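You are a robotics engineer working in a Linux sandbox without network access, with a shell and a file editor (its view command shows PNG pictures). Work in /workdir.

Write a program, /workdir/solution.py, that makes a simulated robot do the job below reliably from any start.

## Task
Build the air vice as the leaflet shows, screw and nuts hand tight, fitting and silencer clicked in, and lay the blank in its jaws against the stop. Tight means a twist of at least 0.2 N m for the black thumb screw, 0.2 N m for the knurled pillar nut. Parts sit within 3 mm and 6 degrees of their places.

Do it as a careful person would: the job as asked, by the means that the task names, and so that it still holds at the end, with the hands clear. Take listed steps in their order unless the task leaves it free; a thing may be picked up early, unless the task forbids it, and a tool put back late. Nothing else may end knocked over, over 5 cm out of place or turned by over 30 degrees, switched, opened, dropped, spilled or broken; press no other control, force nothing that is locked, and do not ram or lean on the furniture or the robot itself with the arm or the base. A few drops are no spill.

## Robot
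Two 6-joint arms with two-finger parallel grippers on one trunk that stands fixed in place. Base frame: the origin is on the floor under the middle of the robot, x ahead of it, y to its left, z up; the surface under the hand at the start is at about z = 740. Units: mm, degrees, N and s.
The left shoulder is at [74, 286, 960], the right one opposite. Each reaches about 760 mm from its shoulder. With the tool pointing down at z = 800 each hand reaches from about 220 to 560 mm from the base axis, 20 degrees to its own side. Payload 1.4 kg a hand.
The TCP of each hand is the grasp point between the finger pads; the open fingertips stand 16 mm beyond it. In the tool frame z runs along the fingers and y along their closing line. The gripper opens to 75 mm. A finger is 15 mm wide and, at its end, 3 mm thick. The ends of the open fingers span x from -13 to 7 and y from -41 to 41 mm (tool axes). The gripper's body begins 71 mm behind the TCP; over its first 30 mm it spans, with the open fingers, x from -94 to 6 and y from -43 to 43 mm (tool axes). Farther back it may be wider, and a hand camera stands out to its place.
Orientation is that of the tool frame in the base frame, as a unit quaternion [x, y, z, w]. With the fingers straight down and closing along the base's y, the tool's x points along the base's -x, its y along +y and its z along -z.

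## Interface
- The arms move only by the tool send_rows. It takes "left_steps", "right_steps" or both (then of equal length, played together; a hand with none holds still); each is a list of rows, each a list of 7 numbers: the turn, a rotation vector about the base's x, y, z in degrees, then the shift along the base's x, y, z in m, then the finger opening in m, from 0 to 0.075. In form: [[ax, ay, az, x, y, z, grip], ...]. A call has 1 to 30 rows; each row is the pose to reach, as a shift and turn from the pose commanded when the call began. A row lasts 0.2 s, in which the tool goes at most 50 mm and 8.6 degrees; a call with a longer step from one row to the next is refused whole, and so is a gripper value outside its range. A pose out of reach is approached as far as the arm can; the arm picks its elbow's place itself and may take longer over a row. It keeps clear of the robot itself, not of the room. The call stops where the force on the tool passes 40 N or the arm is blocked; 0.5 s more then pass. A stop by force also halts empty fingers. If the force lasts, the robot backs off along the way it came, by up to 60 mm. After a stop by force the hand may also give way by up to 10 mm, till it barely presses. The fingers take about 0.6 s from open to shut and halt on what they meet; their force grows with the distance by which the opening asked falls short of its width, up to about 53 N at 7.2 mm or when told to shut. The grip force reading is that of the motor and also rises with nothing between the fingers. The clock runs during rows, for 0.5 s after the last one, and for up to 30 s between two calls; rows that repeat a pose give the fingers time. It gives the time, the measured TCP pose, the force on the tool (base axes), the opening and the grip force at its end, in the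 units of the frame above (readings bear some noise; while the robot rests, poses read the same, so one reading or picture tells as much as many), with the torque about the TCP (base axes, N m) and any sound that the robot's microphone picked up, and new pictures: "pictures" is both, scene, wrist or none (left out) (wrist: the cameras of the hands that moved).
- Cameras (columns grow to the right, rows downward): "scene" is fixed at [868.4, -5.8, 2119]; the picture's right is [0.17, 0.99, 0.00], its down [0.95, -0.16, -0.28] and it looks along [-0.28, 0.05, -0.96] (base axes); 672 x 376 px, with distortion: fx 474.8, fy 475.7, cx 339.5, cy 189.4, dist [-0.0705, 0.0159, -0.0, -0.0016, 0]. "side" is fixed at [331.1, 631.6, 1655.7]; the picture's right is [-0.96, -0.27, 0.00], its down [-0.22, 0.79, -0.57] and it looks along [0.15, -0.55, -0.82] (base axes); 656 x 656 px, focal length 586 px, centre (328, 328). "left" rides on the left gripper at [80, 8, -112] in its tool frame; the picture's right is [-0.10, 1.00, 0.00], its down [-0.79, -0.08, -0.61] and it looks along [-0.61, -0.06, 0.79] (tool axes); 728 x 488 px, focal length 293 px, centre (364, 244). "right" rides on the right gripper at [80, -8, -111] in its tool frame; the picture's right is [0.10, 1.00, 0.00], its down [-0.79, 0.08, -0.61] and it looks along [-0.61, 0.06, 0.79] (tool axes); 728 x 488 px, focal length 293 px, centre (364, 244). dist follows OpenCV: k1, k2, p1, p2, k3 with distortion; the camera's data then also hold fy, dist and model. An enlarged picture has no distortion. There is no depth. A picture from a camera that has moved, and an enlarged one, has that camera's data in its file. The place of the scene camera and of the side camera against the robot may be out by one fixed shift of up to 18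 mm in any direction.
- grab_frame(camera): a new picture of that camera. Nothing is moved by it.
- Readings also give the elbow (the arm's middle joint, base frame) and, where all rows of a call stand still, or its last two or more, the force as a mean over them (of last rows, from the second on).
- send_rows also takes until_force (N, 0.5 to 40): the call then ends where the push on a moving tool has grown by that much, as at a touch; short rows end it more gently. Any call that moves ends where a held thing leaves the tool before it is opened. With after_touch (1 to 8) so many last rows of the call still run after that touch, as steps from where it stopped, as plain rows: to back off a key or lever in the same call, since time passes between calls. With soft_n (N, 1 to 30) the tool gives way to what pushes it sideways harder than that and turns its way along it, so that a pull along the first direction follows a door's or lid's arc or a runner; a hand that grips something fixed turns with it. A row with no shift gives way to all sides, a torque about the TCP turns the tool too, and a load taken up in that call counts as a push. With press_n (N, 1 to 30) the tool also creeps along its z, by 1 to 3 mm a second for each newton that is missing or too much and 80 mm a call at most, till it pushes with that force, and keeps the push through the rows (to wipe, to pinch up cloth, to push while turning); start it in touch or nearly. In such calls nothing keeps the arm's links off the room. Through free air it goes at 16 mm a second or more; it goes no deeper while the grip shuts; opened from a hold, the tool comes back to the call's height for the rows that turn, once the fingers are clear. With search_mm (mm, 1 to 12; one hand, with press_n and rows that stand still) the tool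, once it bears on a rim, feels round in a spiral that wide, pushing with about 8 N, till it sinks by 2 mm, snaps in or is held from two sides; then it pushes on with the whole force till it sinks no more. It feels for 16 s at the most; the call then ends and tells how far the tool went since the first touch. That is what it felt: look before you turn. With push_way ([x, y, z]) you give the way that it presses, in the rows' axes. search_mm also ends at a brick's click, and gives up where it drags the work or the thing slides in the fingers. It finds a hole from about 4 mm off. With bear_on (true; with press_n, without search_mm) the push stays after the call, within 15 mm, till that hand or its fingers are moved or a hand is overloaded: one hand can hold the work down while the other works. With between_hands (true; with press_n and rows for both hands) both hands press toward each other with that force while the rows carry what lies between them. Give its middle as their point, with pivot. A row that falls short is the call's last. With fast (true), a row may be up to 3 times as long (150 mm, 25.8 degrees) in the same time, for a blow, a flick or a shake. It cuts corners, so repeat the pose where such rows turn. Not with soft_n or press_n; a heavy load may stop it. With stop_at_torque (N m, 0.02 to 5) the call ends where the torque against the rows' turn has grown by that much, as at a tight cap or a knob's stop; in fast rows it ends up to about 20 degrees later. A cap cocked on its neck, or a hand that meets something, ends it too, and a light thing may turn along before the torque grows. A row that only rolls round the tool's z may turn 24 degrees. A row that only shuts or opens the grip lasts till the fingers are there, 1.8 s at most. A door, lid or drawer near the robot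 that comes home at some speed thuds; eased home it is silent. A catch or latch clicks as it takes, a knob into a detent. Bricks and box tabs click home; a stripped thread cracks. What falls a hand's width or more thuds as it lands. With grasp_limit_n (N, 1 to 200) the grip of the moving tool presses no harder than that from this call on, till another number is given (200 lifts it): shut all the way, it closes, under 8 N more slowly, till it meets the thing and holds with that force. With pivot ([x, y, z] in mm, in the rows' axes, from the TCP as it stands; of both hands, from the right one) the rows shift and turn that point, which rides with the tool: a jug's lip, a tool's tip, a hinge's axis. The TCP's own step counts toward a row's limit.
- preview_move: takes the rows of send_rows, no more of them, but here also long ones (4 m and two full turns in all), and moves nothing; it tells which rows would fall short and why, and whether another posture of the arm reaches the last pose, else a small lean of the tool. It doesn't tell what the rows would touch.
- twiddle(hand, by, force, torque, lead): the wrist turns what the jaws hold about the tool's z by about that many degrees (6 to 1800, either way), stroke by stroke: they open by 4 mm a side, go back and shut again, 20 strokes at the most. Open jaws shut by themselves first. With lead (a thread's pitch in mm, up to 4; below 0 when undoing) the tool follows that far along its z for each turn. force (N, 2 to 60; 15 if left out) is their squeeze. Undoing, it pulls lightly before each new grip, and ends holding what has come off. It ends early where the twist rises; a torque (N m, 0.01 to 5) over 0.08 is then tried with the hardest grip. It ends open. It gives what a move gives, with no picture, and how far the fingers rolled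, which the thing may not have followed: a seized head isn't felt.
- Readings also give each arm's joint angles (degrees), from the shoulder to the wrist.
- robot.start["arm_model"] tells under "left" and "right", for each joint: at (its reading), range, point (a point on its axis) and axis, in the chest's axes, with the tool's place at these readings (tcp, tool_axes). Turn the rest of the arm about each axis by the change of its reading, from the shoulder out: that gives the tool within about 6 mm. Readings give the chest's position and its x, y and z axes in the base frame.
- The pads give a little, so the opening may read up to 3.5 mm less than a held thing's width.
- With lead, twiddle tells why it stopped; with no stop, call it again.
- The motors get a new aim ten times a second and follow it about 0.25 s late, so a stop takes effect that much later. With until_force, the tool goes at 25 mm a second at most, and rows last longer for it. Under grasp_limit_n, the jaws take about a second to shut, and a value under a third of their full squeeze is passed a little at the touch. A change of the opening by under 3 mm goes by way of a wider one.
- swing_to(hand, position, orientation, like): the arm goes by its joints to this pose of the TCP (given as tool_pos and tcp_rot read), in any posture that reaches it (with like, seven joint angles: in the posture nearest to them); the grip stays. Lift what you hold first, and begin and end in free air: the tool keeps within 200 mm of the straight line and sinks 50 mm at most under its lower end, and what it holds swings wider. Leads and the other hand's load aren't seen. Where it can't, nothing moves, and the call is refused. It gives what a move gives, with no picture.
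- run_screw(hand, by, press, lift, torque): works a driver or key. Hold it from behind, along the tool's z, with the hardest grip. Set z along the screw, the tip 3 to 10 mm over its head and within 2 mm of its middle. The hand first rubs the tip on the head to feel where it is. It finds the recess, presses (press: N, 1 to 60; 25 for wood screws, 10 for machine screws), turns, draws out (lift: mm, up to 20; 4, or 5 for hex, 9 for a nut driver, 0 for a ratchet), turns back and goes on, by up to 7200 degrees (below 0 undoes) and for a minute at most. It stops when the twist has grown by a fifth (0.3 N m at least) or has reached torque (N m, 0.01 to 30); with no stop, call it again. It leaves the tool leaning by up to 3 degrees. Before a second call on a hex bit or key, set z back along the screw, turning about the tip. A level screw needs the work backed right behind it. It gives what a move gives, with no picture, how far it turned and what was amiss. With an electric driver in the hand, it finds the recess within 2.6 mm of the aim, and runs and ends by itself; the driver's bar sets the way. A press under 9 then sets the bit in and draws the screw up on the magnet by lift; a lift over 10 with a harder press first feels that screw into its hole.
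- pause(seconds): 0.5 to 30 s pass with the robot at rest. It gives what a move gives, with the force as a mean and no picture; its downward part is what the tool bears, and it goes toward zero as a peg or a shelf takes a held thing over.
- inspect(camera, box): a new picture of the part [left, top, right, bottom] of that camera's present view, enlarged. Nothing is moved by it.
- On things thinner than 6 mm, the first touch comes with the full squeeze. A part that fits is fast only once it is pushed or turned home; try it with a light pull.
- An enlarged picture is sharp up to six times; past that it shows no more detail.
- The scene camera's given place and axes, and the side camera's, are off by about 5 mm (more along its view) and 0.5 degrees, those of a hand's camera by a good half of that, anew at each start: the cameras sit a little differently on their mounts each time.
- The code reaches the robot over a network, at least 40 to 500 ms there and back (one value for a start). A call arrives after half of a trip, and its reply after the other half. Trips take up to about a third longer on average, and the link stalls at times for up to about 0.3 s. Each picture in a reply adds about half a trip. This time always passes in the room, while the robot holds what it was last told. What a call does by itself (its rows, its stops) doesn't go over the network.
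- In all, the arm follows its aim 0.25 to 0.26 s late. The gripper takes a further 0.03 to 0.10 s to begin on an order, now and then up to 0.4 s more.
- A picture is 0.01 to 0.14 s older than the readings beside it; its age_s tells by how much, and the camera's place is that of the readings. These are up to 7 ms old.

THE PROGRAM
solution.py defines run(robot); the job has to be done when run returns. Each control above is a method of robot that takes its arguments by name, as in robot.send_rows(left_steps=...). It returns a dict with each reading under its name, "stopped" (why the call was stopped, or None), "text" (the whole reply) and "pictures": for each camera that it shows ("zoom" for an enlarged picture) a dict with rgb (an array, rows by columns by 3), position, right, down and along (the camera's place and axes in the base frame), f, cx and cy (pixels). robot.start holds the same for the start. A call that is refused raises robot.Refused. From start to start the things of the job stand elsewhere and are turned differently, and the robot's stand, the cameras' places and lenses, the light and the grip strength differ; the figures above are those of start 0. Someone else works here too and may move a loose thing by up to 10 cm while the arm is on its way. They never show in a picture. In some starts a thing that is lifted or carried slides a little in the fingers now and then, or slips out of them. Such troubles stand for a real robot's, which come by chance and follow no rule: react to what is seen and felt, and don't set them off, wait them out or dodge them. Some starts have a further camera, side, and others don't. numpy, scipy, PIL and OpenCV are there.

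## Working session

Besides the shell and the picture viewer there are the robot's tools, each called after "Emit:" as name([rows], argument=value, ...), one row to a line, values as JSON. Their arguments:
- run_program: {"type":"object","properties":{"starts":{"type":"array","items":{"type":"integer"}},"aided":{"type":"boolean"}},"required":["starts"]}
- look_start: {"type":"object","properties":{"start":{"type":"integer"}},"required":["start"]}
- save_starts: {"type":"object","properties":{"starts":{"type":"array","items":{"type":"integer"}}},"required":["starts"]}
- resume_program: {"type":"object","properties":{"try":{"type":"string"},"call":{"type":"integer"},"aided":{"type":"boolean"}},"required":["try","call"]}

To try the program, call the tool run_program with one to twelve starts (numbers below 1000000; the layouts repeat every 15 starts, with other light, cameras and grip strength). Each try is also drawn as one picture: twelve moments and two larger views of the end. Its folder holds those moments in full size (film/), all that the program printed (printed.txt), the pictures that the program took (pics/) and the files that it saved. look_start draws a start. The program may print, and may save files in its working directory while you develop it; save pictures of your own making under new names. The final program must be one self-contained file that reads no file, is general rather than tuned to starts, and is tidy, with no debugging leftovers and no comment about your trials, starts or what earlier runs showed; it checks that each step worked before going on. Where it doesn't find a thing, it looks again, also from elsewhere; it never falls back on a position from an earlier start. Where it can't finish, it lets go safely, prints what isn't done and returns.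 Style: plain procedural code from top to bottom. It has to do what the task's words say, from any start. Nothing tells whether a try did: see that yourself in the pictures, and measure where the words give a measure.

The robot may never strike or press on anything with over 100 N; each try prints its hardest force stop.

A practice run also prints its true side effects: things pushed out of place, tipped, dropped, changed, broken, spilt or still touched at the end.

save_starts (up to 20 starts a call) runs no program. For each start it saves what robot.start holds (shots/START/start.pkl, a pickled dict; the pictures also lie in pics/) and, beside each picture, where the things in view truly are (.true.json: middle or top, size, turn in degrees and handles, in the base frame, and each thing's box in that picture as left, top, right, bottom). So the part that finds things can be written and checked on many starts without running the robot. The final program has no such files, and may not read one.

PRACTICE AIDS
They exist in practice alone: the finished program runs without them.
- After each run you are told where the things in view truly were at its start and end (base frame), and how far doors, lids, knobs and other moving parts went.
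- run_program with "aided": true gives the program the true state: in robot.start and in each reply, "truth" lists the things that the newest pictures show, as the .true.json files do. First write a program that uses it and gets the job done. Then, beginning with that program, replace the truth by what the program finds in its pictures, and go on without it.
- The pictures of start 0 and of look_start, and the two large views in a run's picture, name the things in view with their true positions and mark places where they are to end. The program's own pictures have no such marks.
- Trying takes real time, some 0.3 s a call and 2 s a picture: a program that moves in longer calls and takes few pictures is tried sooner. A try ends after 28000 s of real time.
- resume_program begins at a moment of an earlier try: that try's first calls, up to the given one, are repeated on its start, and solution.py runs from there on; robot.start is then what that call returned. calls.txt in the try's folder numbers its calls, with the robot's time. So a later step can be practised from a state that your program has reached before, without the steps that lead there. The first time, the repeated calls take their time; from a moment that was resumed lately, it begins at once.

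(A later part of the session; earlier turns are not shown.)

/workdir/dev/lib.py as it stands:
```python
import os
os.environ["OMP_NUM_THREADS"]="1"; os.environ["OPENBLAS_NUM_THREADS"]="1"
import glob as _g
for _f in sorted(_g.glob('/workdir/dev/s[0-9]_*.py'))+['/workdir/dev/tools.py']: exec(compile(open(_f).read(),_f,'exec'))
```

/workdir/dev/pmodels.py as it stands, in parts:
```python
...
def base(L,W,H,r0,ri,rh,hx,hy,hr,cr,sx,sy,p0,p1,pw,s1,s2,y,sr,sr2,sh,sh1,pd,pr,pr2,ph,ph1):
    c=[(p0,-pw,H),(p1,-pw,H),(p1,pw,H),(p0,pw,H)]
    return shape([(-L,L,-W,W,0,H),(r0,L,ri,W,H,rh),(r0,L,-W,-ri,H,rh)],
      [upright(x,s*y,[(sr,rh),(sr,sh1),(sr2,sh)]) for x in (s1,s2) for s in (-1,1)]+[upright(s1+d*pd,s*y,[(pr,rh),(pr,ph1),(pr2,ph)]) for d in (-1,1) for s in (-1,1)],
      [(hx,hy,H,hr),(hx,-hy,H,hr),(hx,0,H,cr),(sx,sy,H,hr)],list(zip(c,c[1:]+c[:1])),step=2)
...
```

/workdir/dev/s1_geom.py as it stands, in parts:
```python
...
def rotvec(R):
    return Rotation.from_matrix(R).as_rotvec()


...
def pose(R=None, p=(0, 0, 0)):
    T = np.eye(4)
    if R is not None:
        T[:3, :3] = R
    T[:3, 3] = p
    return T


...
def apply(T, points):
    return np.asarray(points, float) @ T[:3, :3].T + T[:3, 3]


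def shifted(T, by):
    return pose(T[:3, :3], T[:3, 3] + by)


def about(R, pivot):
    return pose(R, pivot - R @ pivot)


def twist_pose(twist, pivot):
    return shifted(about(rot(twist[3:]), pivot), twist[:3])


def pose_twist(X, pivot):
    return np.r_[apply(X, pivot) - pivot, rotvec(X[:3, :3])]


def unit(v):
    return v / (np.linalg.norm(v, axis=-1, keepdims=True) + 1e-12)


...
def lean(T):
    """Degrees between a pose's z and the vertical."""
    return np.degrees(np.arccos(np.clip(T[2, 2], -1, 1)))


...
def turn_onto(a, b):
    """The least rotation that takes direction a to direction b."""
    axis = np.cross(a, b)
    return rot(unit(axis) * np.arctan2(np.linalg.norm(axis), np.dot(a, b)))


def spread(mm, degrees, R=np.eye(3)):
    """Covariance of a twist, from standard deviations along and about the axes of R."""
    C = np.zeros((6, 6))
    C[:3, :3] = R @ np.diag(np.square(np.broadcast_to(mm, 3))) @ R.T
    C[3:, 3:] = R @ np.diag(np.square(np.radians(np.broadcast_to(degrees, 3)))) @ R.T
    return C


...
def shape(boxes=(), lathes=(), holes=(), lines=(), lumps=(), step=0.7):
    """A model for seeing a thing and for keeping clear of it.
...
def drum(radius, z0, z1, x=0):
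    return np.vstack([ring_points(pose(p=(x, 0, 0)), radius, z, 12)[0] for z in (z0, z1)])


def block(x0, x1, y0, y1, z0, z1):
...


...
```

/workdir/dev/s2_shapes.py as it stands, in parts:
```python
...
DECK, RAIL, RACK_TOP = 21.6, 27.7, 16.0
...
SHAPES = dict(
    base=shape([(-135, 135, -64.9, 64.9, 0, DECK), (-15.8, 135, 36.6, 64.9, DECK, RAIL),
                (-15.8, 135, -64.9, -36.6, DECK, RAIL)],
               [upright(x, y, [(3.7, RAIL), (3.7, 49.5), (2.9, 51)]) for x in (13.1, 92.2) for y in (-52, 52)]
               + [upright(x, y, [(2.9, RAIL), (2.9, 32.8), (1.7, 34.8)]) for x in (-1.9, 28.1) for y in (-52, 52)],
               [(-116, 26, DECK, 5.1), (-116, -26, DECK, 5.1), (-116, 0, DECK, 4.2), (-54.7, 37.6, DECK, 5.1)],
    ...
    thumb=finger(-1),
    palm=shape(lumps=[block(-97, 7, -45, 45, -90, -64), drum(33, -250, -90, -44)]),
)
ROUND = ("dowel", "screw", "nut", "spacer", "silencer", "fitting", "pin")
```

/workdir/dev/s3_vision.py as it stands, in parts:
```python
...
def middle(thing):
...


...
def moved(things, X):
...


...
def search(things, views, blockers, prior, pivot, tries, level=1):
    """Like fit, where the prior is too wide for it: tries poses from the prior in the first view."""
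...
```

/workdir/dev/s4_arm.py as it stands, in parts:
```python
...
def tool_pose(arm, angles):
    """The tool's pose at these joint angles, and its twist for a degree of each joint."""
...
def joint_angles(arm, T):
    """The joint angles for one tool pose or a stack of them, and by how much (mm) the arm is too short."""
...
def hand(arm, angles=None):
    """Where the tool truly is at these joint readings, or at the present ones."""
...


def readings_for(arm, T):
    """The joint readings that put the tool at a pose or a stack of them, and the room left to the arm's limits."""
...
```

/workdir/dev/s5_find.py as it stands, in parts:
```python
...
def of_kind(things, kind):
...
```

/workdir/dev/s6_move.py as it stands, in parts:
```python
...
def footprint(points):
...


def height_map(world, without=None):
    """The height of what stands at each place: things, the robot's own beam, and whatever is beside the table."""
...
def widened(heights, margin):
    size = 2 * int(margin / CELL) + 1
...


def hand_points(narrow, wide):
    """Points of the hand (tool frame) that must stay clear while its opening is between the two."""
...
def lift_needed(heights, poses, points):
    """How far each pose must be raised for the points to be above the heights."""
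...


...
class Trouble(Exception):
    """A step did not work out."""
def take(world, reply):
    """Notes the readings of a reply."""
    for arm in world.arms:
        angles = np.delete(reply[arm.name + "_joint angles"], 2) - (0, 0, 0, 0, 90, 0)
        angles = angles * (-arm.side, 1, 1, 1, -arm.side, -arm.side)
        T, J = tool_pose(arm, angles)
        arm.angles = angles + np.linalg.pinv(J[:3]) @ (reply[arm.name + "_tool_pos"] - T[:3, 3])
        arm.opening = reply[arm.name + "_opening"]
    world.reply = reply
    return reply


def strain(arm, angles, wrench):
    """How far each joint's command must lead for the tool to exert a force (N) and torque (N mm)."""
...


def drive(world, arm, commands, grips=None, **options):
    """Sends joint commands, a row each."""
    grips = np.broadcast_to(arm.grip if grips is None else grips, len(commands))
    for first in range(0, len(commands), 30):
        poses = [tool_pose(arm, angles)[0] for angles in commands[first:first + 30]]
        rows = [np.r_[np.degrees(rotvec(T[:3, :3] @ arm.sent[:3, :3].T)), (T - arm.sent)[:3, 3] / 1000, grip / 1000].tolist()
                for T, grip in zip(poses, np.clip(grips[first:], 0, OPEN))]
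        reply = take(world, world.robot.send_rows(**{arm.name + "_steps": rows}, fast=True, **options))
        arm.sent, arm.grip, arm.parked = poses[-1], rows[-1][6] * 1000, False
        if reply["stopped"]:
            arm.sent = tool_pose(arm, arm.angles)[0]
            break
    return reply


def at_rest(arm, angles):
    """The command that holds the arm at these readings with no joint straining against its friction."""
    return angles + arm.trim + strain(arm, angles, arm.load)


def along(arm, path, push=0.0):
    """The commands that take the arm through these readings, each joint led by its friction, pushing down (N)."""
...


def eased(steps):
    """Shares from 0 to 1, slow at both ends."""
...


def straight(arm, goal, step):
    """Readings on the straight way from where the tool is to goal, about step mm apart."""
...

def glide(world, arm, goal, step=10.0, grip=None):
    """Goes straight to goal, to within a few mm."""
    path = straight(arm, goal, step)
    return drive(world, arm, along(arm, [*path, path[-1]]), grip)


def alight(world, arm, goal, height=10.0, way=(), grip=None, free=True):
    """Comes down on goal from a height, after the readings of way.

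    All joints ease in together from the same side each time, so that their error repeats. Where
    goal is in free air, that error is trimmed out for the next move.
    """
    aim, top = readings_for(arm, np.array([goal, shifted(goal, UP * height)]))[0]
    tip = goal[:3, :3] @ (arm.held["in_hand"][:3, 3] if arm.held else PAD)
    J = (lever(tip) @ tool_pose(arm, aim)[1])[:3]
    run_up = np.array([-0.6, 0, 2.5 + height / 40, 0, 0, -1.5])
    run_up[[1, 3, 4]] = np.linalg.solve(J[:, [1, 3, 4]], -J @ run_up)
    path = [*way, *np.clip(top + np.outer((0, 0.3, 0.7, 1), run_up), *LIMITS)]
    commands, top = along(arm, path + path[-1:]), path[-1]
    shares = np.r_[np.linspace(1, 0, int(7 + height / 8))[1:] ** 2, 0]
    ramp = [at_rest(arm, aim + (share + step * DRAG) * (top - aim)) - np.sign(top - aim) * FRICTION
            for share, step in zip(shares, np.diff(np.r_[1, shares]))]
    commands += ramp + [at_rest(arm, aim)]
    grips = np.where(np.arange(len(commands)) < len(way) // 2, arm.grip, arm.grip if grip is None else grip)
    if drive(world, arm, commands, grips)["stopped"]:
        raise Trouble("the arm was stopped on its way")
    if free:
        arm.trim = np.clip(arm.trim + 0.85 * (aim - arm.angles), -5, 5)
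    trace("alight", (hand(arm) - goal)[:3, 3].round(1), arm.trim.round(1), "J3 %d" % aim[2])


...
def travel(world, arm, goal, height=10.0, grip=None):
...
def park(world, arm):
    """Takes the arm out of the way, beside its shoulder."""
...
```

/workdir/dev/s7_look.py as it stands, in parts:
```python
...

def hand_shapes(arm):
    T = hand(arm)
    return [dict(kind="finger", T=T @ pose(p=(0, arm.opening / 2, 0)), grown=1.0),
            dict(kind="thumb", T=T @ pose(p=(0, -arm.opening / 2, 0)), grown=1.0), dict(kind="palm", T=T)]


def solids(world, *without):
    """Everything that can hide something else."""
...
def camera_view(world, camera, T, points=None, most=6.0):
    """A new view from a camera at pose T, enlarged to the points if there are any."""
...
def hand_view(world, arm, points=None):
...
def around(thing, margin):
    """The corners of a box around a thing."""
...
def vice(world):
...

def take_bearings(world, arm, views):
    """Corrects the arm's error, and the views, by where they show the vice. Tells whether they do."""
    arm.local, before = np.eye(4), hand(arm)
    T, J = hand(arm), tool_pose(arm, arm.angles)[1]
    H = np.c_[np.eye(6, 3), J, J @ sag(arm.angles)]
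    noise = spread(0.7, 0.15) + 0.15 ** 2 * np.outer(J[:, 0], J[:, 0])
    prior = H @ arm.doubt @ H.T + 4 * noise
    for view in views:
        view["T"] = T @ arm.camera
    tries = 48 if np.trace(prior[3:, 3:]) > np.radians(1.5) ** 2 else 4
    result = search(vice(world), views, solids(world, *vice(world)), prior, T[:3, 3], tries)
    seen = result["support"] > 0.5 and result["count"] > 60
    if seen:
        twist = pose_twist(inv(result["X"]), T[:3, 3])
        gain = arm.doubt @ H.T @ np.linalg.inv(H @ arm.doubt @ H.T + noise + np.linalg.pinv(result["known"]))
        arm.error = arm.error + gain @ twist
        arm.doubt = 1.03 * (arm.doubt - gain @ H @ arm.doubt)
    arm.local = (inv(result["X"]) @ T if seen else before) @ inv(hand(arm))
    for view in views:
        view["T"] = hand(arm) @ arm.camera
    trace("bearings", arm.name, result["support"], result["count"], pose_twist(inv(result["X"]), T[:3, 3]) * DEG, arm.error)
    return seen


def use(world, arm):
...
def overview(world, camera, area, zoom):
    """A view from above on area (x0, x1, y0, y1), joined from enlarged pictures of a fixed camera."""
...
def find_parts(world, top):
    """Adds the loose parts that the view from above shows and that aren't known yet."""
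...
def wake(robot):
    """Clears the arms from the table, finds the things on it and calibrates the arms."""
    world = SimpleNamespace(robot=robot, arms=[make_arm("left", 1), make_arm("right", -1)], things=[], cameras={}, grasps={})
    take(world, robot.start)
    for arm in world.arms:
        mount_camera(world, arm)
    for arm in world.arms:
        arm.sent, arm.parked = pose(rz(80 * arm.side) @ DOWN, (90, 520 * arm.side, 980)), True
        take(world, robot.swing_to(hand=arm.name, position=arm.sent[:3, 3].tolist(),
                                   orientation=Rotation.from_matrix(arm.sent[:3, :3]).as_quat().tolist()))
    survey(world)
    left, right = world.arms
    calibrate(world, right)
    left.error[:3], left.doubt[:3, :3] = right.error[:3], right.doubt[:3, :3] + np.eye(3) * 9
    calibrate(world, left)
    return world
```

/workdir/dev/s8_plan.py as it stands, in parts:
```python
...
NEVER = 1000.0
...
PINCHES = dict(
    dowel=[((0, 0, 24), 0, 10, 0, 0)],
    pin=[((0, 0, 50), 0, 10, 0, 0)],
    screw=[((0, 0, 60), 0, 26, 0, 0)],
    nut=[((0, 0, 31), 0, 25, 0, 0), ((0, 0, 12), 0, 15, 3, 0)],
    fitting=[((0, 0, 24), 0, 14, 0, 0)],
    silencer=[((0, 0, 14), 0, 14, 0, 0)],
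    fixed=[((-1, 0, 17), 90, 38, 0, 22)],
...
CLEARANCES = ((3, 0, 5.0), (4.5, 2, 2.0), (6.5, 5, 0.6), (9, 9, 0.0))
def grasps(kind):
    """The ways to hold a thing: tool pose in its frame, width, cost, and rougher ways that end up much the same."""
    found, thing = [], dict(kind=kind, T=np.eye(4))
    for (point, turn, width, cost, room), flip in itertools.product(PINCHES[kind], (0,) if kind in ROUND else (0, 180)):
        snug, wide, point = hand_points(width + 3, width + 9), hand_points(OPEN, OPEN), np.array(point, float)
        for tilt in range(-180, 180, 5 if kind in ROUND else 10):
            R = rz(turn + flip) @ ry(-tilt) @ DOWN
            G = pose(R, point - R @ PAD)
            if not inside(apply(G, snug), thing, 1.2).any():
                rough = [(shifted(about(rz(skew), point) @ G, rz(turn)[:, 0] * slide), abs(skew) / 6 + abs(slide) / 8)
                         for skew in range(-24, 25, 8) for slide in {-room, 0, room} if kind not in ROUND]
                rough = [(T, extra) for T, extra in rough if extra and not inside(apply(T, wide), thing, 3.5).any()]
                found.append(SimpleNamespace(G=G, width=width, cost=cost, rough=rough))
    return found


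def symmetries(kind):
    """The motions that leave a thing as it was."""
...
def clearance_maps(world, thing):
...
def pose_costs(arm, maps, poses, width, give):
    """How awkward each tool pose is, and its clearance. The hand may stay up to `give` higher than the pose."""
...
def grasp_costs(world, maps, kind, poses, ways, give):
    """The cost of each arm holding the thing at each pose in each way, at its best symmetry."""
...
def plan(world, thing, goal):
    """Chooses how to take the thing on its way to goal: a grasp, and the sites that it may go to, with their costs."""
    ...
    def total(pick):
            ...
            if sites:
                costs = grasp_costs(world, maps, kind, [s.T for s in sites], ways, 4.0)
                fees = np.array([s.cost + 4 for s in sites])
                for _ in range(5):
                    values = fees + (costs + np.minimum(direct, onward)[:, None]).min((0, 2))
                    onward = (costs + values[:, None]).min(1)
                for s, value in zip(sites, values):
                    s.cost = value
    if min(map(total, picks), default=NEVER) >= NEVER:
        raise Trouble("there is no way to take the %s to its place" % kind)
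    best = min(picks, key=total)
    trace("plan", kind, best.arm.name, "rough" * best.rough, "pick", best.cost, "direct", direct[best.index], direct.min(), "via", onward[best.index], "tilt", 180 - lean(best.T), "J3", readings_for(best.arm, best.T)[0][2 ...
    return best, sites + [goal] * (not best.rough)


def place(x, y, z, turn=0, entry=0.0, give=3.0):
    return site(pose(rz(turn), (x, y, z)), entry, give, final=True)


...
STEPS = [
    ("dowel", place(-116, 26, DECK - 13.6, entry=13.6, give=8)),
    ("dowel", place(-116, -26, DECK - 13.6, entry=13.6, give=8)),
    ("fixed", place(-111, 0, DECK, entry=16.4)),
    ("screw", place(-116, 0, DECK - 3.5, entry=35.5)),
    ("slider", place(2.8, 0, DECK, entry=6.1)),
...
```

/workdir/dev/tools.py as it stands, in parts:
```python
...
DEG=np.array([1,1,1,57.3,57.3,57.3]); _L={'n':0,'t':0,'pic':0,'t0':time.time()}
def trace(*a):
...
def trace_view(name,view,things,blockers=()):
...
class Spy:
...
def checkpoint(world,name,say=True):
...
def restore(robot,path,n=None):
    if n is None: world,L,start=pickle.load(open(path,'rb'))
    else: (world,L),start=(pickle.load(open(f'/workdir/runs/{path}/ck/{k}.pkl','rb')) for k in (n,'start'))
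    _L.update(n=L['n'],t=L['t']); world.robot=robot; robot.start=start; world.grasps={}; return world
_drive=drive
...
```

```bash
cd /workdir/dev && python3 - <<'E'
s=open('s6_move.py').read()
a=s.index('def drive('); b=s.index('def at_rest(')
s=s[:a]+'''def drive(world, arm, commands, grips=None):
    """Sends joint commands, a row each, or several where the step is too long for one."""
    poses, openings = [arm.sent], [arm.grip]
    for angles, grip in zip(commands, np.broadcast_to(arm.grip if grips is None else grips, len(commands))):
        last = poses[-1]
        step = pose_twist(tool_pose(arm, angles)[0] @ inv(last), last[:3, 3])
        count = int(max(np.linalg.norm(step[:3]) / 140, np.degrees(np.linalg.norm(step[3:])) / 25)) + 1
        poses += [twist_pose(step * (i + 1) / count, last[:3, 3]) @ last for i in range(count)]
        openings += [float(np.clip(grip, 0, OPEN))] * count
    for first in range(1, len(poses), 30):
        rows = [np.r_[np.degrees(rotvec(T[:3, :3] @ arm.sent[:3, :3].T)), (T - arm.sent)[:3, 3] / 1000, grip / 1000].tolist()
                for T, grip in zip(poses[first:first + 30], openings[first:])]
        reply = take(world, world.robot.send_rows(**{arm.name + "_steps": rows}, fast=True))
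        arm.sent, arm.grip, arm.parked = poses[first + len(rows) - 1], rows[-1][6] * 1000, False
        if reply["stopped"]:
            arm.sent = tool_pose(arm, arm.angles)[0]
            raise Trouble(reply["stopped"])


'''+s[b:]
s=s.replace('''    if drive(world, arm, commands, grips)["stopped"]:
        raise Trouble("the arm was stopped on its way")
''','''    drive(world, arm, commands, grips)
''')
s=s.replace("    return drive(world, arm, along(arm, [*path, path[-1]]), grip)","    drive(world, arm, along(arm, [*path, path[-1]]), grip)")
s=s.replace('''    world.reply = reply
''','''        arm.force, arm.moment = np.array(reply[arm.name + "_force"]), np.array(reply[arm.name + "_moment"])
    world.clicks += "click" in reply["text"]
''')
open('s6_move.py','w').write(s)

s=open('s7_look.py').read()
s=s.replace("grasps={})","grasps={}, clicks=0)")
s=s.replace('''def take_bearings(''','''def follow_vice(world):
    """Notes how the vice has slid on the table, from a new view of the scene camera, which it gives."""
    view = camera_view(world, "scene", world.cameras["scene"], around(world.base, 25))
    parts = vice(world)
    result = search(parts, [view], solids(world, *parts), spread((4, 4, 0.01), (0.01, 0.01, 1)), middle(world.base), 4)
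    trace("vice", result["support"], result["count"], pose_twist(result["X"], middle(world.base)) * DEG)
    if result["support"] < 0.45 and result["count"] > 200:
        raise Trouble("the vice is not where it was")
    for thing in parts if result["support"] * result["count"] > 120 else ():
        thing["T"] = result["X"] @ thing["T"]
    return view


def take_bearings(''')
s=s.replace('''def hand_shapes(arm):
    T = hand(arm)
    return [dict(kind="finger", T=T @ pose(p=(0, arm.opening / 2, 0)), grown=1.0),
            dict(kind="thumb", T=T @ pose(p=(0, -arm.opening / 2, 0)), grown=1.0), dict(kind="palm", T=T)]
''','''def hand_shapes(arm):
    T, (swing, shoulder, elbow) = hand(arm), arm.angles[:3]
    upper = pose(rz(swing), arm.shoulder + arm.error[:3]) @ pose(ry(shoulder), (OFFSET, 0, 0))
    return [dict(kind="finger", T=T @ pose(p=(0, arm.opening / 2, 0)), grown=1.0),
            dict(kind="thumb", T=T @ pose(p=(0, -arm.opening / 2, 0)), grown=1.0), dict(kind="palm", T=T),
            dict(kind="limb", T=upper), dict(kind="limb", T=upper @ pose(ry(elbow - CROOK), UP * UPPER_ARM))]
''')
open('s7_look.py','w').write(s)
s=open('s2_shapes.py').read()
s=s.replace('''drum(33, -250, -90, -44)]),
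''','''drum(33, -250, -90, -44)]),
    limb=shape(lumps=[block(-75, 45, -50, 50, -40, 300)]),
''')
open('s2_shapes.py','w').write(s)

s=open('s8_plan.py').read()
s=s.replace("for skew in range(-24, 25, 8)","for skew in range(-40, 41, 10)")
s=s.replace('''    if min(map(total, picks), default=NEVER) >= NEVER:
        raise Trouble("there is no way to take the %s to its place" % kind)
    best = min(picks, key=total)
''','''    if min(map(total, picks), default=NEVER) >= NEVER:
        return SimpleNamespace(thing=thing, total=NEVER)
    best = min(picks, key=total)
''')
s=s.replace("    return best, sites + [goal] * (not best.rough)","    return SimpleNamespace(**vars(best), thing=thing, total=total(best), sites=sites + [goal] * (not best.rough))")
s=s.replace("def place(x","def seat(x").replace(", place(",", seat(")
s=s.replace('seat(-116, 0, DECK - 3.5, entry=35.5)','seat(-116, 0, DECK - 2.5, entry=34.5)')
s=s.replace('seat(x, y, RAIL + 10, entry=13.3)','seat(x, y, RAIL + 17.5, entry=5.8)')
open('s8_plan.py','w').write(s)
E
cat > s9_work.py <<'E'


# ---------------------------------------------------------------- taking and putting

WEIGHTS = dict(fixed=2.0, slider=1.5, cylinder=3.0, blank=2.0, keeper=1.0, soft=0.6, screw=0.4, nut=0.4)  # N


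def forget(world, thing):
    world.things[:] = [other for other in world.things if other is not thing]


def set_grip(world, arm, *openings):
    drive(world, arm, [joint_angles(arm, arm.sent)[0]] * len(openings), np.array(openings, float))


def look_closely(world, arm, thing):
    """Corrects a resting thing's pose by the hand camera, and gives the correction."""
    view = hand_view(world, arm, around(thing, 15))
    loose = 0.3 if lean(thing["T"]) < 1 else 5
    result = search([thing], [view], solids(world, thing), spread((3, 3, 0.7), (loose, loose, 2)), middle(thing), 8)
    trace("closely", thing["kind"], result["support"], result["count"], pose_twist(result["X"], middle(thing)) * DEG)
    trace_view("closely", view, moved([thing], result["X"]), solids(world, thing))
    if result["support"] < 0.45:
        raise Trouble("the %s is not where it was" % thing["kind"])
    thing["T"] = result["X"] @ thing["T"]
    return result["X"]


def pick_up(world, pick):
    arm, thing, points = pick.arm, pick.thing, hand_points(pick.width, pick.opening)
    use(world, arm)
    height = np.clip(lift_needed(widened(height_map(world), 12), pick.T, points[points[:, 2] > 10]), 5, 35) + 12
    travel(world, arm, shifted(pick.T, (height + 20) * UP), height, OPEN)
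    goal = look_closely(world, arm, thing) @ pick.T
    goal = shifted(goal, UP * np.clip(lift_needed(height_map(world, thing) + 1.5, goal, points), 0, 4))
    alight(world, arm, goal, height, straight(arm, shifted(goal, UP * height), 20)[:-1], pick.opening)
    set_grip(world, arm, pick.width + 1, 0, 0)
    trace("gripped", arm.opening, pose_twist(inv(goal) @ hand(arm), PAD) * DEG)
    forget(world, thing)
    arm.held, thing["in_hand"] = thing, inv(hand(arm)) @ thing["T"]
    thing["in_hand"][1, 3] = (inv(goal) @ thing["T"])[1, 3]
    arm.load = np.r_[UP * WEIGHTS.get(thing["kind"], 0.2), 0, 0, 0]
    if arm.opening < pick.width - 4:
        raise Trouble("the fingers missed the %s" % thing["kind"])
    glide(world, arm, shifted(hand(arm), 20 * UP), 7)


def sight_held(world, arm, target):
    """Measures how the held thing sits in the hand, and both against the vice if it is to go there."""
    thing, others = arm.held, solids(world, arm.held)
    views = [hand_view(world, arm, np.vstack([around(thing, 8), apply(target.T, UP * target.entry)]))]
    if target.final:
        before = world.base["T"]
        views.append(follow_vice(world))
        target.T = world.base["T"] @ inv(before) @ target.T
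        take_bearings(world, arm, [hand_view(world, arm), views[0]])
        others = solids(world, thing)
    T = hand(arm)
    for mm, degrees, tries in (((2.5, 0.8, 2.5), (1.5, 4, 1.5), 12), ((5, 3, 5), (10, 18, 20), 150)):
        result = search([thing], views, others, spread(mm, degrees, T[:3, :3]), apply(T, PAD), tries)
        trace("held", thing["kind"], result["support"], result["count"], pose_twist(inv(T) @ result["X"] @ T, PAD) * DEG)
        for view in views:
            trace_view("held", view, moved([thing], result["X"]) + vice(world), hand_shapes(arm))
        if result["support"] > (0.62 if tries < 100 else 0.45):
            thing["T"] = result["X"] @ thing["T"]
            thing["in_hand"] = inv(T) @ thing["T"]
            return
    raise Trouble("the %s is not to be seen in the hand" % thing["kind"])


def hand_for(arm, T):
    """The tool pose that puts the held thing at T."""
    return T @ inv(arm.held["in_hand"])


def nearest_alike(kind, T, near):
    """Of the poses that look like T, the one nearest to another."""
    if kind in ROUND:
        T = min((T @ S for S in symmetries(kind)[::36]), key=lambda A: -A[:3, 2] @ near[:3, 2])
        return pose(turn_onto(near[:3, 2], T[:3, 2]) @ near[:3, :3], T[:3, 3])
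    return max(T @ symmetries(kind), key=lambda A: np.trace(A[:3, :3].T @ near[:3, :3]))


def choose_site(world, arm, sites, width):
    """The best site for the held thing, turned to the best of its symmetries."""
    kind, maps, best = arm.held["kind"], clearance_maps(world, None), None
    for final in (True, False):
        some = [s for s in sites if s.final == final]
        if some:
            alike = np.array([s.T for s in some])[:, None] @ symmetries(kind)
            costs, levels = pose_costs(arm, maps, hand_for(arm, alike), width, some[0].give + 2)
            costs = costs * (1 + final) + [[s.cost] for s in some]
            i = np.unravel_index(costs.argmin(), costs.shape)
            if best is None or costs[i] < best.cost:
                best = SimpleNamespace(**dict(vars(some[i[0]]), T=alike[i], cost=costs[i], gap=CLEARANCES[levels[i]][0]))
    trace("site", best.final, best.cost, best.T[:3, 3].round(), "gap", best.gap)
    return best


def height_over(arm, goal):
    """How far the tool truly is above goal."""
    return (hand(arm) - goal)[2, 3] + FLEX * max(arm.force[2] + arm.load[2], 0)


def bear_down(world, arm, goal, push, rock=0.0):
    """Goes down toward goal with a push (N), rocking the held thing by some degrees."""
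    drop, foot = (hand(arm) - goal)[2, 3], apply(goal, arm.held["in_hand"][:3, 3] if arm.held else PAD)
    shares = np.linspace(0, 1, 13 if rock else int(abs(drop) / 4) + 3)[1:]
    swings = np.radians(rock) * np.sin(np.pi * shares) * np.array([np.cos(12 * shares), np.sin(12 * shares), 0 * shares])
    poses = [shifted(about(rot(swing), foot) @ goal, UP * drop * (1 - share) ** 2) for share, swing in zip(shares, swings.T)]
    path = readings_for(arm, np.array(poses))[0]
    end = at_rest(arm, path[-1]) + strain(arm, path[-1], np.r_[-push * UP, 0, 0, 0])
    drive(world, arm, along(arm, path, push) + [end])
    trace("  bear", push, rock, (hand(arm) - goal)[:3, 3].round(1), arm.force)


def lower(world, arm, goal, entry):
    """Lowers the held thing from the mouth of its seat, `entry` above goal. Gives how far above goal it ends."""
    height, stalls = height_over(arm, goal), 0
    while height > 1 and stalls < (1 if height > entry - 1 else 3):
        stride = 5 if height > entry - 3 or stalls else 14
        bear_down(world, arm, shifted(goal, UP * max(height - stride, -1)), 1 + 2 * stalls, 1.5 * stalls)
        before, height = height, height_over(arm, goal)
        stalls = 0 if height < before - 2 else stalls + 1
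        trace("  height", height, "of", entry)
    return height


def let_go(world, arm, opening):
    """Takes the strain off the held thing, opens the fingers and draws the hand up."""
    thing, T = arm.held, hand(arm)
    T = shifted(T, UP * height_over(arm, T))
    angles = readings_for(arm, T)[0]
    laden = at_rest(arm, angles)
    arm.held, arm.load, thing["T"] = None, np.zeros(6), T @ thing["in_hand"]
    world.things.append(thing)
    drive(world, arm, [laden] + [at_rest(arm, angles)] * 3, np.array([0, 0, opening, opening]))
    glide(world, arm, shifted(T, UP * 40), 9)


def put_down(world, arm, target, width):
    """Sets the held thing in its site and lets go."""
    thing = arm.held
    for attempt in range(9):
        hover = shifted(hand_for(arm, target.T), UP * (target.entry + 10))
        if attempt == 0:
            travel(world, arm, hover)
        elif attempt % 3 == 0:
            alight(world, arm, hover, 10, straight(arm, hover, 8))
        if attempt % 3 == 0:
            sight_held(world, arm, target)
            target.T = nearest_alike(thing["kind"], target.T, thing["T"])
        goal = hand_for(arm, target.T)
        early = max(lift_needed(widened(height_map(world), 2) + 1.5, goal, hand_points(width, width + 2 * target.gap)), 0)
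        goal = shifted(goal, rz(137.5 * attempt)[:, 0] * 0.5 * np.sqrt(attempt) + UP * early)
        entry = max(target.entry - early, 0)
        out = straight(arm, shifted(goal, UP * entry), 8) if height_over(arm, goal) < entry - 4 else ()
        alight(world, arm, shifted(goal, UP * (entry - 2)), way=out, free=False)
        trace("peck", attempt, (inv(target.T) @ hand(arm) @ thing["in_hand"])[:3, 3], "early", early)
        if not entry or lower(world, arm, goal, entry) < min(2.5, entry - 2.5):
            break
    else:
        raise Trouble("the %s does not go into its place" % thing["kind"])
    if target.final and thing["kind"] in ("silencer", "fitting"):
        for push in (5, 10, 15, 20, 25, 30):
            bear_down(world, arm, goal, push)
            trace("  height", height_over(arm, goal), world.clicks)
    let_go(world, arm, min(width + 2 * target.gap, OPEN))
    thing["T"] = target.T


def drag(world, thing):
    """Draws a thing that can't be pinched where it lies to a better place, by pressing on its top."""
    kind, maps, corners = thing["kind"], clearance_maps(world, thing), apply(thing["T"], SHAPES[thing["kind"]]["corners"])
    blocked = (maps[2] > corners[:, 2].min() + 4) | (footprint(world.table) == 0)
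    moves = [rz(way)[:, 0] * length for way in range(0, 360, 20) for length in (15, 35, 60, 90)]
    moves = [move for move in moves if not (blocked & footprint(np.vstack([corners + unit(move) * 8, corners + move]))).any()]
    top = np.r_[middle(thing)[:2], corners[:, 2].max()]
    ends = [shifted(about(rz(skew), top) @ thing["T"], move) for move in moves for skew in (0, -20, 20, 40)]
    later = grasp_costs(world, maps, kind, ends, world.grasps[kind], 4.0).min((0, 2)).reshape(-1, 4) + (0, 4, 4, 8)
    merits = [min(*costs, 25) + min(np.linalg.norm(top + move - arm.shoulder) for arm in world.arms) / 15 + np.linalg.norm(move) / 20
              for costs, move in zip(later, moves)]
    choices = []
    for i, arm in itertools.product(np.argsort(merits)[:10], world.arms):
        bearing = np.degrees(np.arctan2(*(top - arm.shoulder)[1::-1]))
        turns = [rz(bearing + turn) @ ry(-tilt) @ DOWN @ rz(roll)
                 for turn in (-30, 0, 30) for tilt in range(20, 71, 10) for roll in range(-100, 101, 25)]
        poses = np.array([pose(R, top - R @ (0, 0, 15) + UP * (np.abs(R[2, :2]) @ (6, 2.7))) for R in turns])
        costs = np.max([pose_costs(arm, maps, pose(p=moves[i] * share) @ poses, 0, 1.0)[0] for share in np.linspace(0, 1, 5)], 0)
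        costs += 4 * poses[:, 2, 2]
        choices.append((costs.min() + merits[i], arm, poses[costs.argmin()], moves[i]))
    cost, arm, T, move = min(choices, key=lambda choice: choice[0])
    trace("drag", kind, arm.name, cost, move, readings_for(arm, T))
    if cost > NEVER / 2:
        raise Trouble("the %s is out of reach" % kind)
    use(world, arm)
    travel(world, arm, shifted(T, UP * 20), 10, 0)
    T = look_closely(world, arm, thing) @ T
    alight(world, arm, shifted(T, -UP), free=False)
    path = straight(arm, shifted(T, move), 6)
    drive(world, arm, along(arm, [arm.angles, *path, path[-1]], 5))
    trace("dragged", (hand(arm) - T)[:3, 3], arm.force)
    drive(world, arm, [at_rest(arm, arm.angles)])
    glide(world, arm, shifted(hand(arm), UP * 30), 8)


# ---------------------------------------------------------------- screwing

def best_stroke(world, thing):
    """The arm, the tool poses and the opening of the longest easy stroke about the thing's head, clockwise."""
    point, _, width, _, _ = PINCHES[thing["kind"]][0]
    maps, head, best = clearance_maps(world, thing), apply(thing["T"], point), None
    for arm, tilt in itertools.product(world.arms, range(0, 65, 5)):
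        bearing = np.degrees(np.arctan2(*(head - arm.shoulder)[1::-1]))
        turns = [rz(bearing + turn) @ ry(-tilt) @ DOWN for turn in range(110, -111, -5)]
        poses = np.array([pose(R, head - R @ PAD * 0.6) for R in turns])
        costs, levels = pose_costs(arm, maps, poses, width, 2.0)
        for limit in (1.5, 3, 6, 15):
            for first, last in np.flatnonzero(np.diff(np.r_[0, costs < limit, 0])).reshape(-1, 2):
                merit = (last - first - 1) / (limit + 4) / (1 + tilt / 60)
                if best is None or merit > best[0]:
                    best = merit, arm, poses[first:last], width + 2 * CLEARANCES[levels[first:last].min()][0]
    return best[1:]


def tighten(world, thing):
    """Runs a screw or nut down its thread with a light grip, which slips at the end, and then twists it tight."""
    width, left = PINCHES[thing["kind"]][0][2], 7.5
    thing["T"] = shifted(thing["T"], -UP * left)
    arm, poses, opening = best_stroke(world, thing)
    trace("stroke", arm.name, len(poses) * 5 - 5, "tilt", 180 - lean(poses[0]), opening)
    use(world, arm)
    centre = len(poses) // 2
    travel(world, arm, shifted(poses[centre], UP * 35), 20, opening)
    take_bearings(world, arm, [hand_view(world, arm)])
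    alight(world, arm, shifted(poses[centre], UP * left), 25)

    def swing(first, last):
        steps = np.rint(first + eased(abs(last - first) / 3.5) * (last - first)).astype(int)
        return list(readings_for(arm, pose(p=UP * max(left, 0)) @ poses[steps])[0])

    at = centre
    for _ in range(int(2 * 360 * left / 1.25 / (5 * len(poses) - 5))):
        back, forth, at = swing(at, 0), swing(0, len(poses) - 1), len(poses) - 1
        drive(world, arm, along(arm, back + forth), np.r_[[opening] * len(back), [width - 2.5] * len(forth)])
        left -= 1.25 * 5 * at / 360
        trace("  turned", left, arm.opening, (hand(arm) - hand(arm, forth[-1]))[:3, 3].round(1), arm.moment[2], arm.force)
        if arm.moment[2] > 0.2:
            break
    drive(world, arm, along(arm, swing(at, centre)), opening)
    set_grip(world, arm, 0, 0)
    for step in range(1, 7):
        drive(world, arm, along(arm, swing(centre + step, centre + step)))
        trace("  tight", arm.moment, arm.force)
        if arm.moment[2] > 0.6:
            break
    drive(world, arm, [at_rest(arm, arm.angles)] * 3, np.array([0, opening, opening]))
    glide(world, arm, shifted(hand(arm), UP * 40), 9)


# ---------------------------------------------------------------- the job

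def look_again(world):
    """Clears the arms away and finds the loose things anew."""
    for arm in world.arms:
        park(world, arm)
    top = overview(world, "scene", world.area, 4)
    for thing in [thing for thing in world.things if thing["kind"] in KINDS and not thing.get("home")]:
        result = fit([thing], [top], solids(world, thing), spread((2, 2, 0.3), (0.3, 0.3, 2)), middle(thing), 4)
        if result["support"] > 0.65:
            thing["T"] = result["X"] @ thing["T"]
        else:
            trace("gone", thing["kind"], result["support"])
            forget(world, thing)
    find_parts(world, top)
    trace_view("again", top, world.things)


def check_home(world, arm, thing, place):
    """Looks whether the thing sits in its place."""
    views = [hand_view(world, arm, around(thing, 15)), follow_vice(world)]
    thing["T"] = nearest_alike(thing["kind"], world.base["T"] @ place.T, thing["T"])
    take_bearings(world, arm, [hand_view(world, arm), views[0]])
    play = 2.0 if thing["kind"] in ("slider", "guard", "blank") else 0.3
    result = search([thing], views, solids(world, thing), spread((play, play, 3), 1.5), middle(thing), 6)
    off = pose_twist(inv(world.base["T"]) @ result["X"] @ world.base["T"], apply(inv(world.base["T"]), middle(thing)))
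    trace("HOME?", thing["kind"], result["support"], result["count"], off * DEG)
    thing["T"] = result["X"] @ thing["T"]
    trace_view("home", views[0], [thing], solids(world, thing))
    thing.update(home=True, doubt=0.4)


def fit_part(world, kind, place):
    """Brings a part of that kind to its place."""
    for _ in range(8):
        try:
            goal = SimpleNamespace(**dict(vars(place), T=world.base["T"] @ place.T))
            picks = [plan(world, thing, goal) for thing in of_kind(world.things, kind) if not thing.get("home")]
            if not picks:
                raise Trouble("no %s is to be found" % kind)
            pick = min(picks, key=lambda pick: pick.total)
            if pick.total >= NEVER:
                drag(world, pick.thing)
                look_again(world)
                continue
            pick_up(world, pick)
            target = choose_site(world, pick.arm, pick.sites, pick.width)
            put_down(world, pick.arm, target, pick.width)
            if target.final:
                check_home(world, pick.arm, pick.thing, place)
                if kind in ("screw", "nut"):
                    tighten(world, pick.thing)
                return
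        except Trouble as trouble:
            trace("TROUBLE", trouble)
            if any(arm.held for arm in world.arms):
                raise
            look_again(world)
    raise Trouble("the %s could not be fitted" % kind)
E
sed -i 's/world.grasps={}; return world/world.grasps={}; world.clicks=getattr(world,"clicks",0); return world/' tools.py
cat > ../solution.py <<'E'
import sys
sys.path.insert(0,'/workdir/dev')
from lib import *
def run(robot):
    world=restore(Spy(robot),'024_start12',177)
    th=of_kind(world.things,'screw')[0]; th['T'][2,3]=TABLE+19.1
    tighten(world,th)
    for k in range(4,9):
        checkpoint(world,'STEP %d'%k); fit_part(world,*STEPS[k])
    checkpoint(world,'end')
E
```

```text
(no output)
```

Emit:
resume_program(try="024_start12", call=177)

```text
start 12: the program ran to its end; ended at 918 s after 178 calls; force stops 0; side effects: none; picture: runs/028_start12/film.png
truly, at the start (base frame, mm): short dowel pin middle [400.0, 61.0, 755.0], turned 158.0 degrees; short dowel pin middle [488.0, 35.0, 755.0], turned -15.0 degrees; fixed jaw middle [467.0, 218.0, 756.0], turned 143.0 degrees; sliding jaw middle [564.0, 458.0, 756.0], turned -68.0 degrees; keeper strip middle [432.0, 430.0, 745.0], turned -67.0 degrees; stepped soft jaw middle [541.0, 317.0, 760.0], turned -1.0 degrees; keeper strip middle [746.0, 103.0, 745.0], turned -14.0 degrees; stepped soft jaw middle [688.0, 296.0, 760.0], turned -150.0 degrees; air cylinder middle [638.0, -175.0, 761.0], turned -77.0 degrees; rod guard middle [753.0, -144.0, 758.0], turned 176.0 degrees; orange tipped stop pin middle [457.0, -183.0, 777.0], turned -90.0 degrees; trial blank middle [620.0, -344.0, 750.0], turned -146.0 degrees; black thumb screw middle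 [508.0, -393.0, 773.0], turned 143.0 degrees; knurled pillar nut middle [490.0, -36.0, 758.0], turned 152.0 degrees; knurled pillar nut middle [513.0, -147.0, 774.0], turned -90.0 degrees; knurled pillar nut middle [492.0, -193.0, 774.0], turned -171.0 degrees
truly, at the end (base frame, mm): fixed jaw middle [585.0, 211.0, 778.0], turned -90.0 degrees; sliding jaw middle [584.0, 98.0, 778.0], turned -89.0 degrees; keeper strip middle [629.0, 88.0, 773.0], turned -89.0 degrees; stepped soft jaw middle [459.0, 329.0, 750.0], turned -15.0 degrees; keeper strip middle [539.0, 87.0, 773.0], turned 91.0 degrees; stepped soft jaw middle [688.0, 296.0, 760.0], turned -150.0 degrees; air cylinder middle [584.0, 32.0, 783.0], turned -90.0 degrees; rod guard middle [753.0, -144.0, 758.0], turned 176.0 degrees; orange tipped stop pin middle [457.0, -183.0, 777.0], turned -90.0 degrees; trial blank middle [620.0, -344.0, 750.0], turned -146.0 degrees; black thumb screw middle [584.0, 216.0, 785.0], turned 127.0 degrees; knurled pillar nut middle [637.0, 87.0, 797.0], turned 117.0 degrees; knurled pillar nut middle [513.0, -147.0, 774.0], turned -90.0 degrees; knurled pillar nut middle [492.0, -193.0, 774.0], turned -171.0 degrees; knurled pillar nut middle [518.0, -296.0, 774.0], turned 28.0 degrees; blue air fitting middle [393.0, -106.0, 753.0], turned 173.0 degrees
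```

```bash
cd /workdir; W=130 dev/L | grep -v -e bearings -e " bear " -e alight -e "] vice" | tail -n 120
```

```text
028_start12
[177 433s 2r] stroke left 145 tilt 25.00 44
[181 448s 12r] turned 7.00 25.70 [-1.7 -2.8 -1.4] 0.07 [-12.4 -1.4 -0.2]
[182 454s 17r] turned 6.49 25.70 [-1.9 -3.3 -1.2] 0.05 [-12.1 -1.8 0.1]
[183 459s 23r] turned 5.99 25.70 [-1.7 -2.8 -0.8] 0.09 [-12.3 -1.5 0.6]
[184 465s 29r] turned 5.49 25.70 [-1.5 -2.7 -2. ] 0.09 [-11.1 -1.2 0.5]
[185 470s 34r] turned 4.98 25.70 [-1.4 -2.9 -1.5] 0.03 [-11.4 -1.9 0.2]
[186 476s 40r] turned 4.48 25.70 [-1.4 -2.4 -0.2] 0.04 [-8.6 -1.3 -1.5]
[187 481s 46r] turned 3.98 26.10 [-1.6 -0.3 -0.4] 0.40 [-11.1 -1.3 0.4]
[190 486s 50r] tight [-0.16 0.11 0.45] [-1.8 0. 0.3]
[191 488s 51r] tight [-0.1 0.08 0.51] [-4.8 -0.7 0. ]
[192 489s 52r] tight [-0.01 0.11 0.5 ] [-0.4 -1.3 0.3]
[193 490s 54r] tight [-0.02 0.18 0.45] [0.9 -2. -0.5]
[194 491s 55r] tight [-0.04 -0.07 0.34] [-8.3 -1.2 0.2]
[195 493s 56r] tight [-0.14 0.02 0.22] [-7.8 -0.3 0.1]
[197 496s 58r] CHECKPOINT STEP 4
[197 496s 60r] plan slider left pick 0.13 direct 0.27 0.27 via 1000.00 tilt 29.94 J3 86.36
[199 504s 63r] closely slider 0.93 458 [-3.33 3.64 -0.68 0.59 0.23 0.07]
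[201 510s 66r] gripped 39.60 [-5.48 -1.13 -1.61 0.07 -0.79 0.06]
[202 512s 68r] site True 0.28 [591. 104. 762.] gap 9
[206 519s 75r] held slider 0.86 396 [-0.78 0. -0.14 -0.06 -0.1 0.3 ]
[207 523s 78r] peck 0 [-0.04 0.07 4.08] early 0
[208 525s 80r] height 0.46 of 6.10
[213 529s 85r] HOME? slider 0.90 438 [-0.83 -0.15 0.07 0.01 0.02 0.07]
[213 529s 85r] CHECKPOINT STEP 5
[213 529s 94r] plan keeper left pick 0.72 direct 2.67 2.67 via 1000.00 tilt 39.90 J3 136.19
[215 545s 101r] closely keeper 0.95 327 [-0.54 3.71 0.96 0.58 0.58 0.01]
[217 551s 104r] gripped 47.50 [-1.81 -0.41 1.21 -0.17 -0.29 -0.19]
[218 553s 105r] site True 1.67 [636. 94. 768.] gap 6.50
[222 560s 112r] held keeper 0.93 353 [-0.34 -0.01 0.11 -0.01 -0.37 0.06]
[223 564s 116r] peck 0 [-0.27 -0.75 19.83] early 0.26
[224 566s 118r] height 1.47 of 23.04
[225 568s 120r] height 0.45 of 23.04
[230 571s 124r] HOME? keeper 0.93 149 [-0.09 0.17 0.01 -0.63 0.07 0.31]
[230 571s 124r] CHECKPOINT STEP 6
[230 571s 129r] drag keeper left 55.55 [-56.38 20.52 0. ] (array([-11.27, 77.78, 45.75, 2.88, 5.07, -76.81]), np.float64(18.184242
[232 583s 134r] closely keeper 0.89 308 [3.05 1.78 -2.77 0.1 -0.31 0.04]
[234 590s 140r] dragged [-48.77 15.28 3.08] [14.2 -1.5 -2.3]
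[247 600s 152r] gone keeper 0.15
[247 600s 152r] gone soft 0.10
[247 600s 164r] plan keeper left rough pick 9.66 direct 2000.00 1.32 via 5.73 tilt 39.98 J3 43.20
[250 623s 171r] closely keeper 0.87 324 [3.73 -0.34 -1.44 -0.05 -0.26 -0.23]
[252 629s 174r] gripped 35.30 [-4.54 -1.18 -2.7 0.01 -0.58 0.1 ]
[253 631s 175r] site False 5.62 [460. 50. 740.] gap 9
[256 638s 182r] held keeper 0.50 311 [-0.09 -0.07 -1.11 0.8 1.61 -5.33]
[256 638s 182r] held keeper 0.91 289 [-2.07 0.49 1.94 -13.25 0.57 -14.95]
[257 643s 186r] peck 0 [2.89 -2.63 2.71] early 0
[259 647s 190r] plan keeper left pick 0.06 direct 1.32 1.32 via 1000.00 tilt 20.00 J3 86.23
[261 655s 194r] closely keeper 0.96 407 [0.87 -4.77 -0.51 -0.48 0.02 -0.58]
[263 661s 197r] gripped 47.50 [1.43 -1.42 -0.95 0.21 0.59 -0.16]
[264 663s 198r] site True 1.31 [546. 94. 768.] gap 6.50
[268 669s 204r] held keeper 0.90 410 [0.66 -0.25 -0.82 0.68 -0.4 0.52]
[269 674s 207r] peck 0 [-0.48 0.97 22.25] early 0
[270 676s 209r] height 13.18 of 23.30
[271 677s 211r] height -1.29 of 23.30
[276 681s 216r] HOME? keeper 0.92 458 [-0.23 0.02 -0.03 -1.05 0.18 0.93]
[276 681s 216r] CHECKPOINT STEP 7
[276 681s 218r] plan cylinder right pick 0.23 direct 1.34 0.47 via 1000.00 tilt 40.02 J3 72.60
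[280 698s 225r] closely cylinder 0.92 437 [0.19 -1.02 -2.72 -0.06 -0.19 -0.2 ]
[282 704s 228r] gripped 61.10 [-0.88 0.24 -0.48 -0.03 -0.02 -0.2 ]
[283 706s 229r] site True 1.38 [591. 15. 762.] gap 9
[287 711s 236r] held cylinder 0.93 481 [-0.09 -0.56 0.09 0.18 0.13 -0.26]
[288 716s 241r] peck 0 [1.76 0.17 22. ] early 0
[289 718s 242r] height 11.00 of 23.40
[290 719s 245r] height 0.58 of 23.40
[295 723s 249r] HOME? cylinder 0.93 407 [0.4 -0.37 0.47 -0.48 0.04 0.05]
[295 723s 249r] CHECKPOINT STEP 8
[295 723s 251r] plan nut right pick 0.58 direct 1.23 0.47 via 1000.00 tilt 64.95 J3 125.96
[295 723s 253r] plan nut left pick 0.24 direct 0.47 0.47 via 1000.00 tilt 40.28 J3 96.67
[295 723s 254r] plan nut left pick 0.38 direct 0.47 0.47 via 1000.00 tilt 40.00 J3 56.61
[295 723s 256r] plan nut left pick 1.15 direct 0.71 0.47 via 1000.00 tilt 50.12 J3 55.81
[299 744s 264r] closely nut 0.73 223 [0.16 -2.95 1.58 -0.19 0.65 -0.04]
[301 750s 267r] gripped 24.40 [2.21 -0.14 -1.54 -0.06 0.45 0.07]
[302 752s 268r] site True 0.46 [643. 94. 785.] gap 9
[306 758s 276r] held nut 0.90 234 [0.04 -0.07 -0.65 0.06 -0.29 -0.06]
[307 763s 279r] peck 0 [-1.1 0.78 5.1 ] early 0
[308 764s 281r] height -0.21 of 5.80
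[313 768s 286r] HOME? nut 0.78 223 [0.23 0.47 -0.03 -0.49 0.18 0. ]
[313 768s 286r] stroke left 90 tilt 45.00 43
[317 782s 294r] turned 7.19 25.10 [-1.3 2.1 -5.6] 0.11 [-8.2 0.6 -0.1]
[318 786s 298r] turned 6.88 24.80 [-0.9 1.3 -4.6] 0.12 [-11.1 0.1 0.1]
[319 791s 303r] turned 6.56 24.80 [-0.7 0.7 -4.7] 0.07 [-12.3 -0.1 0. ]
[320 795s 309r] turned 6.25 24.80 [-0.5 0.5 -5.2] 0.13 [-13.1 0.4 0.2]
[321 799s 313r] turned 5.94 24.80 [-1.4 1.7 -3.5] 0.10 [-9.8 0.1 0.1]
[322 804s 318r] turned 5.62 25.10 [-0.7 0.6 -2.5] 0.08 [-10.6 0.4 0.8]
[323 808s 323r] turned 5.31 25.40 [-1.1 1.8 -10.5] 0.09 [-11.3 -0.1 -0.3]
[324 813s 329r] turned 5.00 25.10 [-0.6 0.7 -2.6] 0.08 [-13.2 1.1 0. ]
[325 817s 335r] turned 4.69 24.80 [-0.9 1. -2.8] 0.09 [-11.2 0.8 0.7]
[326 821s 339r] turned 4.38 24.80 [-0.7 0.7 -4.4] 0.11 [-9.9 0.3 -0.2]
[327 826s 345r] turned 4.06 24.80 [-0.8 0.8 -1.7] 0.09 [-9.3 0. -0.4]
[328 830s 350r] turned 3.75 24.80 [-0.6 1.1 -3.7] 0.10 [-10.5 0.3 -0.2]
[329 834s 356r] turned 3.44 25.10 [-0.5 0.3 -3.8] 0.11 [-10.5 0.2 -0.6]
[330 839s 361r] turned 3.12 25.10 [-0.9 1.3 -1.5] 0.11 [-11.5 1. -0.6]
[331 843s 366r] turned 2.81 25.10 [-0.5 0.6 -0.3] 0.11 [-10.7 0.3 -0.6]
[332 847s 370r] turned 2.50 25.10 [-1. 1.3 -2.5] 0.09 [-10.7 0.1 0.9]
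[333 852s 375r] turned 2.19 24.80 [-0.3 0.1 -2.6] 0.09 [-10. 0.6 -0.6]
[334 856s 380r] turned 1.88 24.80 [-0.2 -0.1 -2.7] 0.10 [-9.5 0.2 -0.8]
[335 860s 385r] turned 1.56 24.80 [-0.9 0.7 -3.4] 0.11 [-11.9 0.8 0.2]
[336 864s 390r] turned 1.25 25.10 [-0.4 0.5 -1.7] 0.09 [-11.1 -1.2 0.2]
[337 869s 396r] turned 0.94 25.10 [-0.7 0.9 -2. ] 0.11 [-10. 0.5 -0.4]
[338 873s 401r] turned 0.62 25.10 [-0.7 0.7 -1.6] 0.11 [-10. 0.8 -0.1]
[339 877s 406r] turned 0.31 25.10 [-0.5 0.1 -0.7] 0.11 [-9.6 0.4 -0.3]
[340 882s 412r] turned 0.00 24.80 [-0.6 1.1 -2. ] 0.16 [-11.5 0.3 -0.3]
[341 886s 417r] turned -0.31 24.80 [-1.1 0.7 -2.4] 0.16 [-10. 0.2 0. ]
[342 890s 422r] turned -0.62 25.10 [-2. 3.4 -1.9] 0.16 [-12. 1.5 0.1]
[343 895s 426r] turned -0.94 25.10 [-0.7 0.9 -2.6] 0.15 [-10.6 0.3 0.4]
[344 899s 430r] turned -1.25 24.40 [3.7 -8.8 -1.1] 0.12 [-9.5 -2. 0.7]
[345 903s 435r] turned -1.56 25.40 [-1.7 2.9 -4. ] 0.28 [-12. -0.2 -0.4]
[348 908s 440r] tight [-0.08 -0.12 0.48] [-9.6 2.3 -0.2]
[349 909s 442r] tight [-0.17 0.03 0.36] [-6. 0.6 -0.1]
[350 910s 444r] tight [-0.08 0.23 0.29] [-2.5 0.4 -0.3]
[351 911s 446r] tight [-0.14 0.03 0.34] [-5.1 0.1 -0.1]
[352 913s 449r] tight [0.04 0.1 0.17] [-3.6 -1. 0.6]
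[353 914s 451r] tight [-0.08 -0.16 0.25] [-11.4 1.6 0.4]
[355 918s 453r] CHECKPOINT end
```

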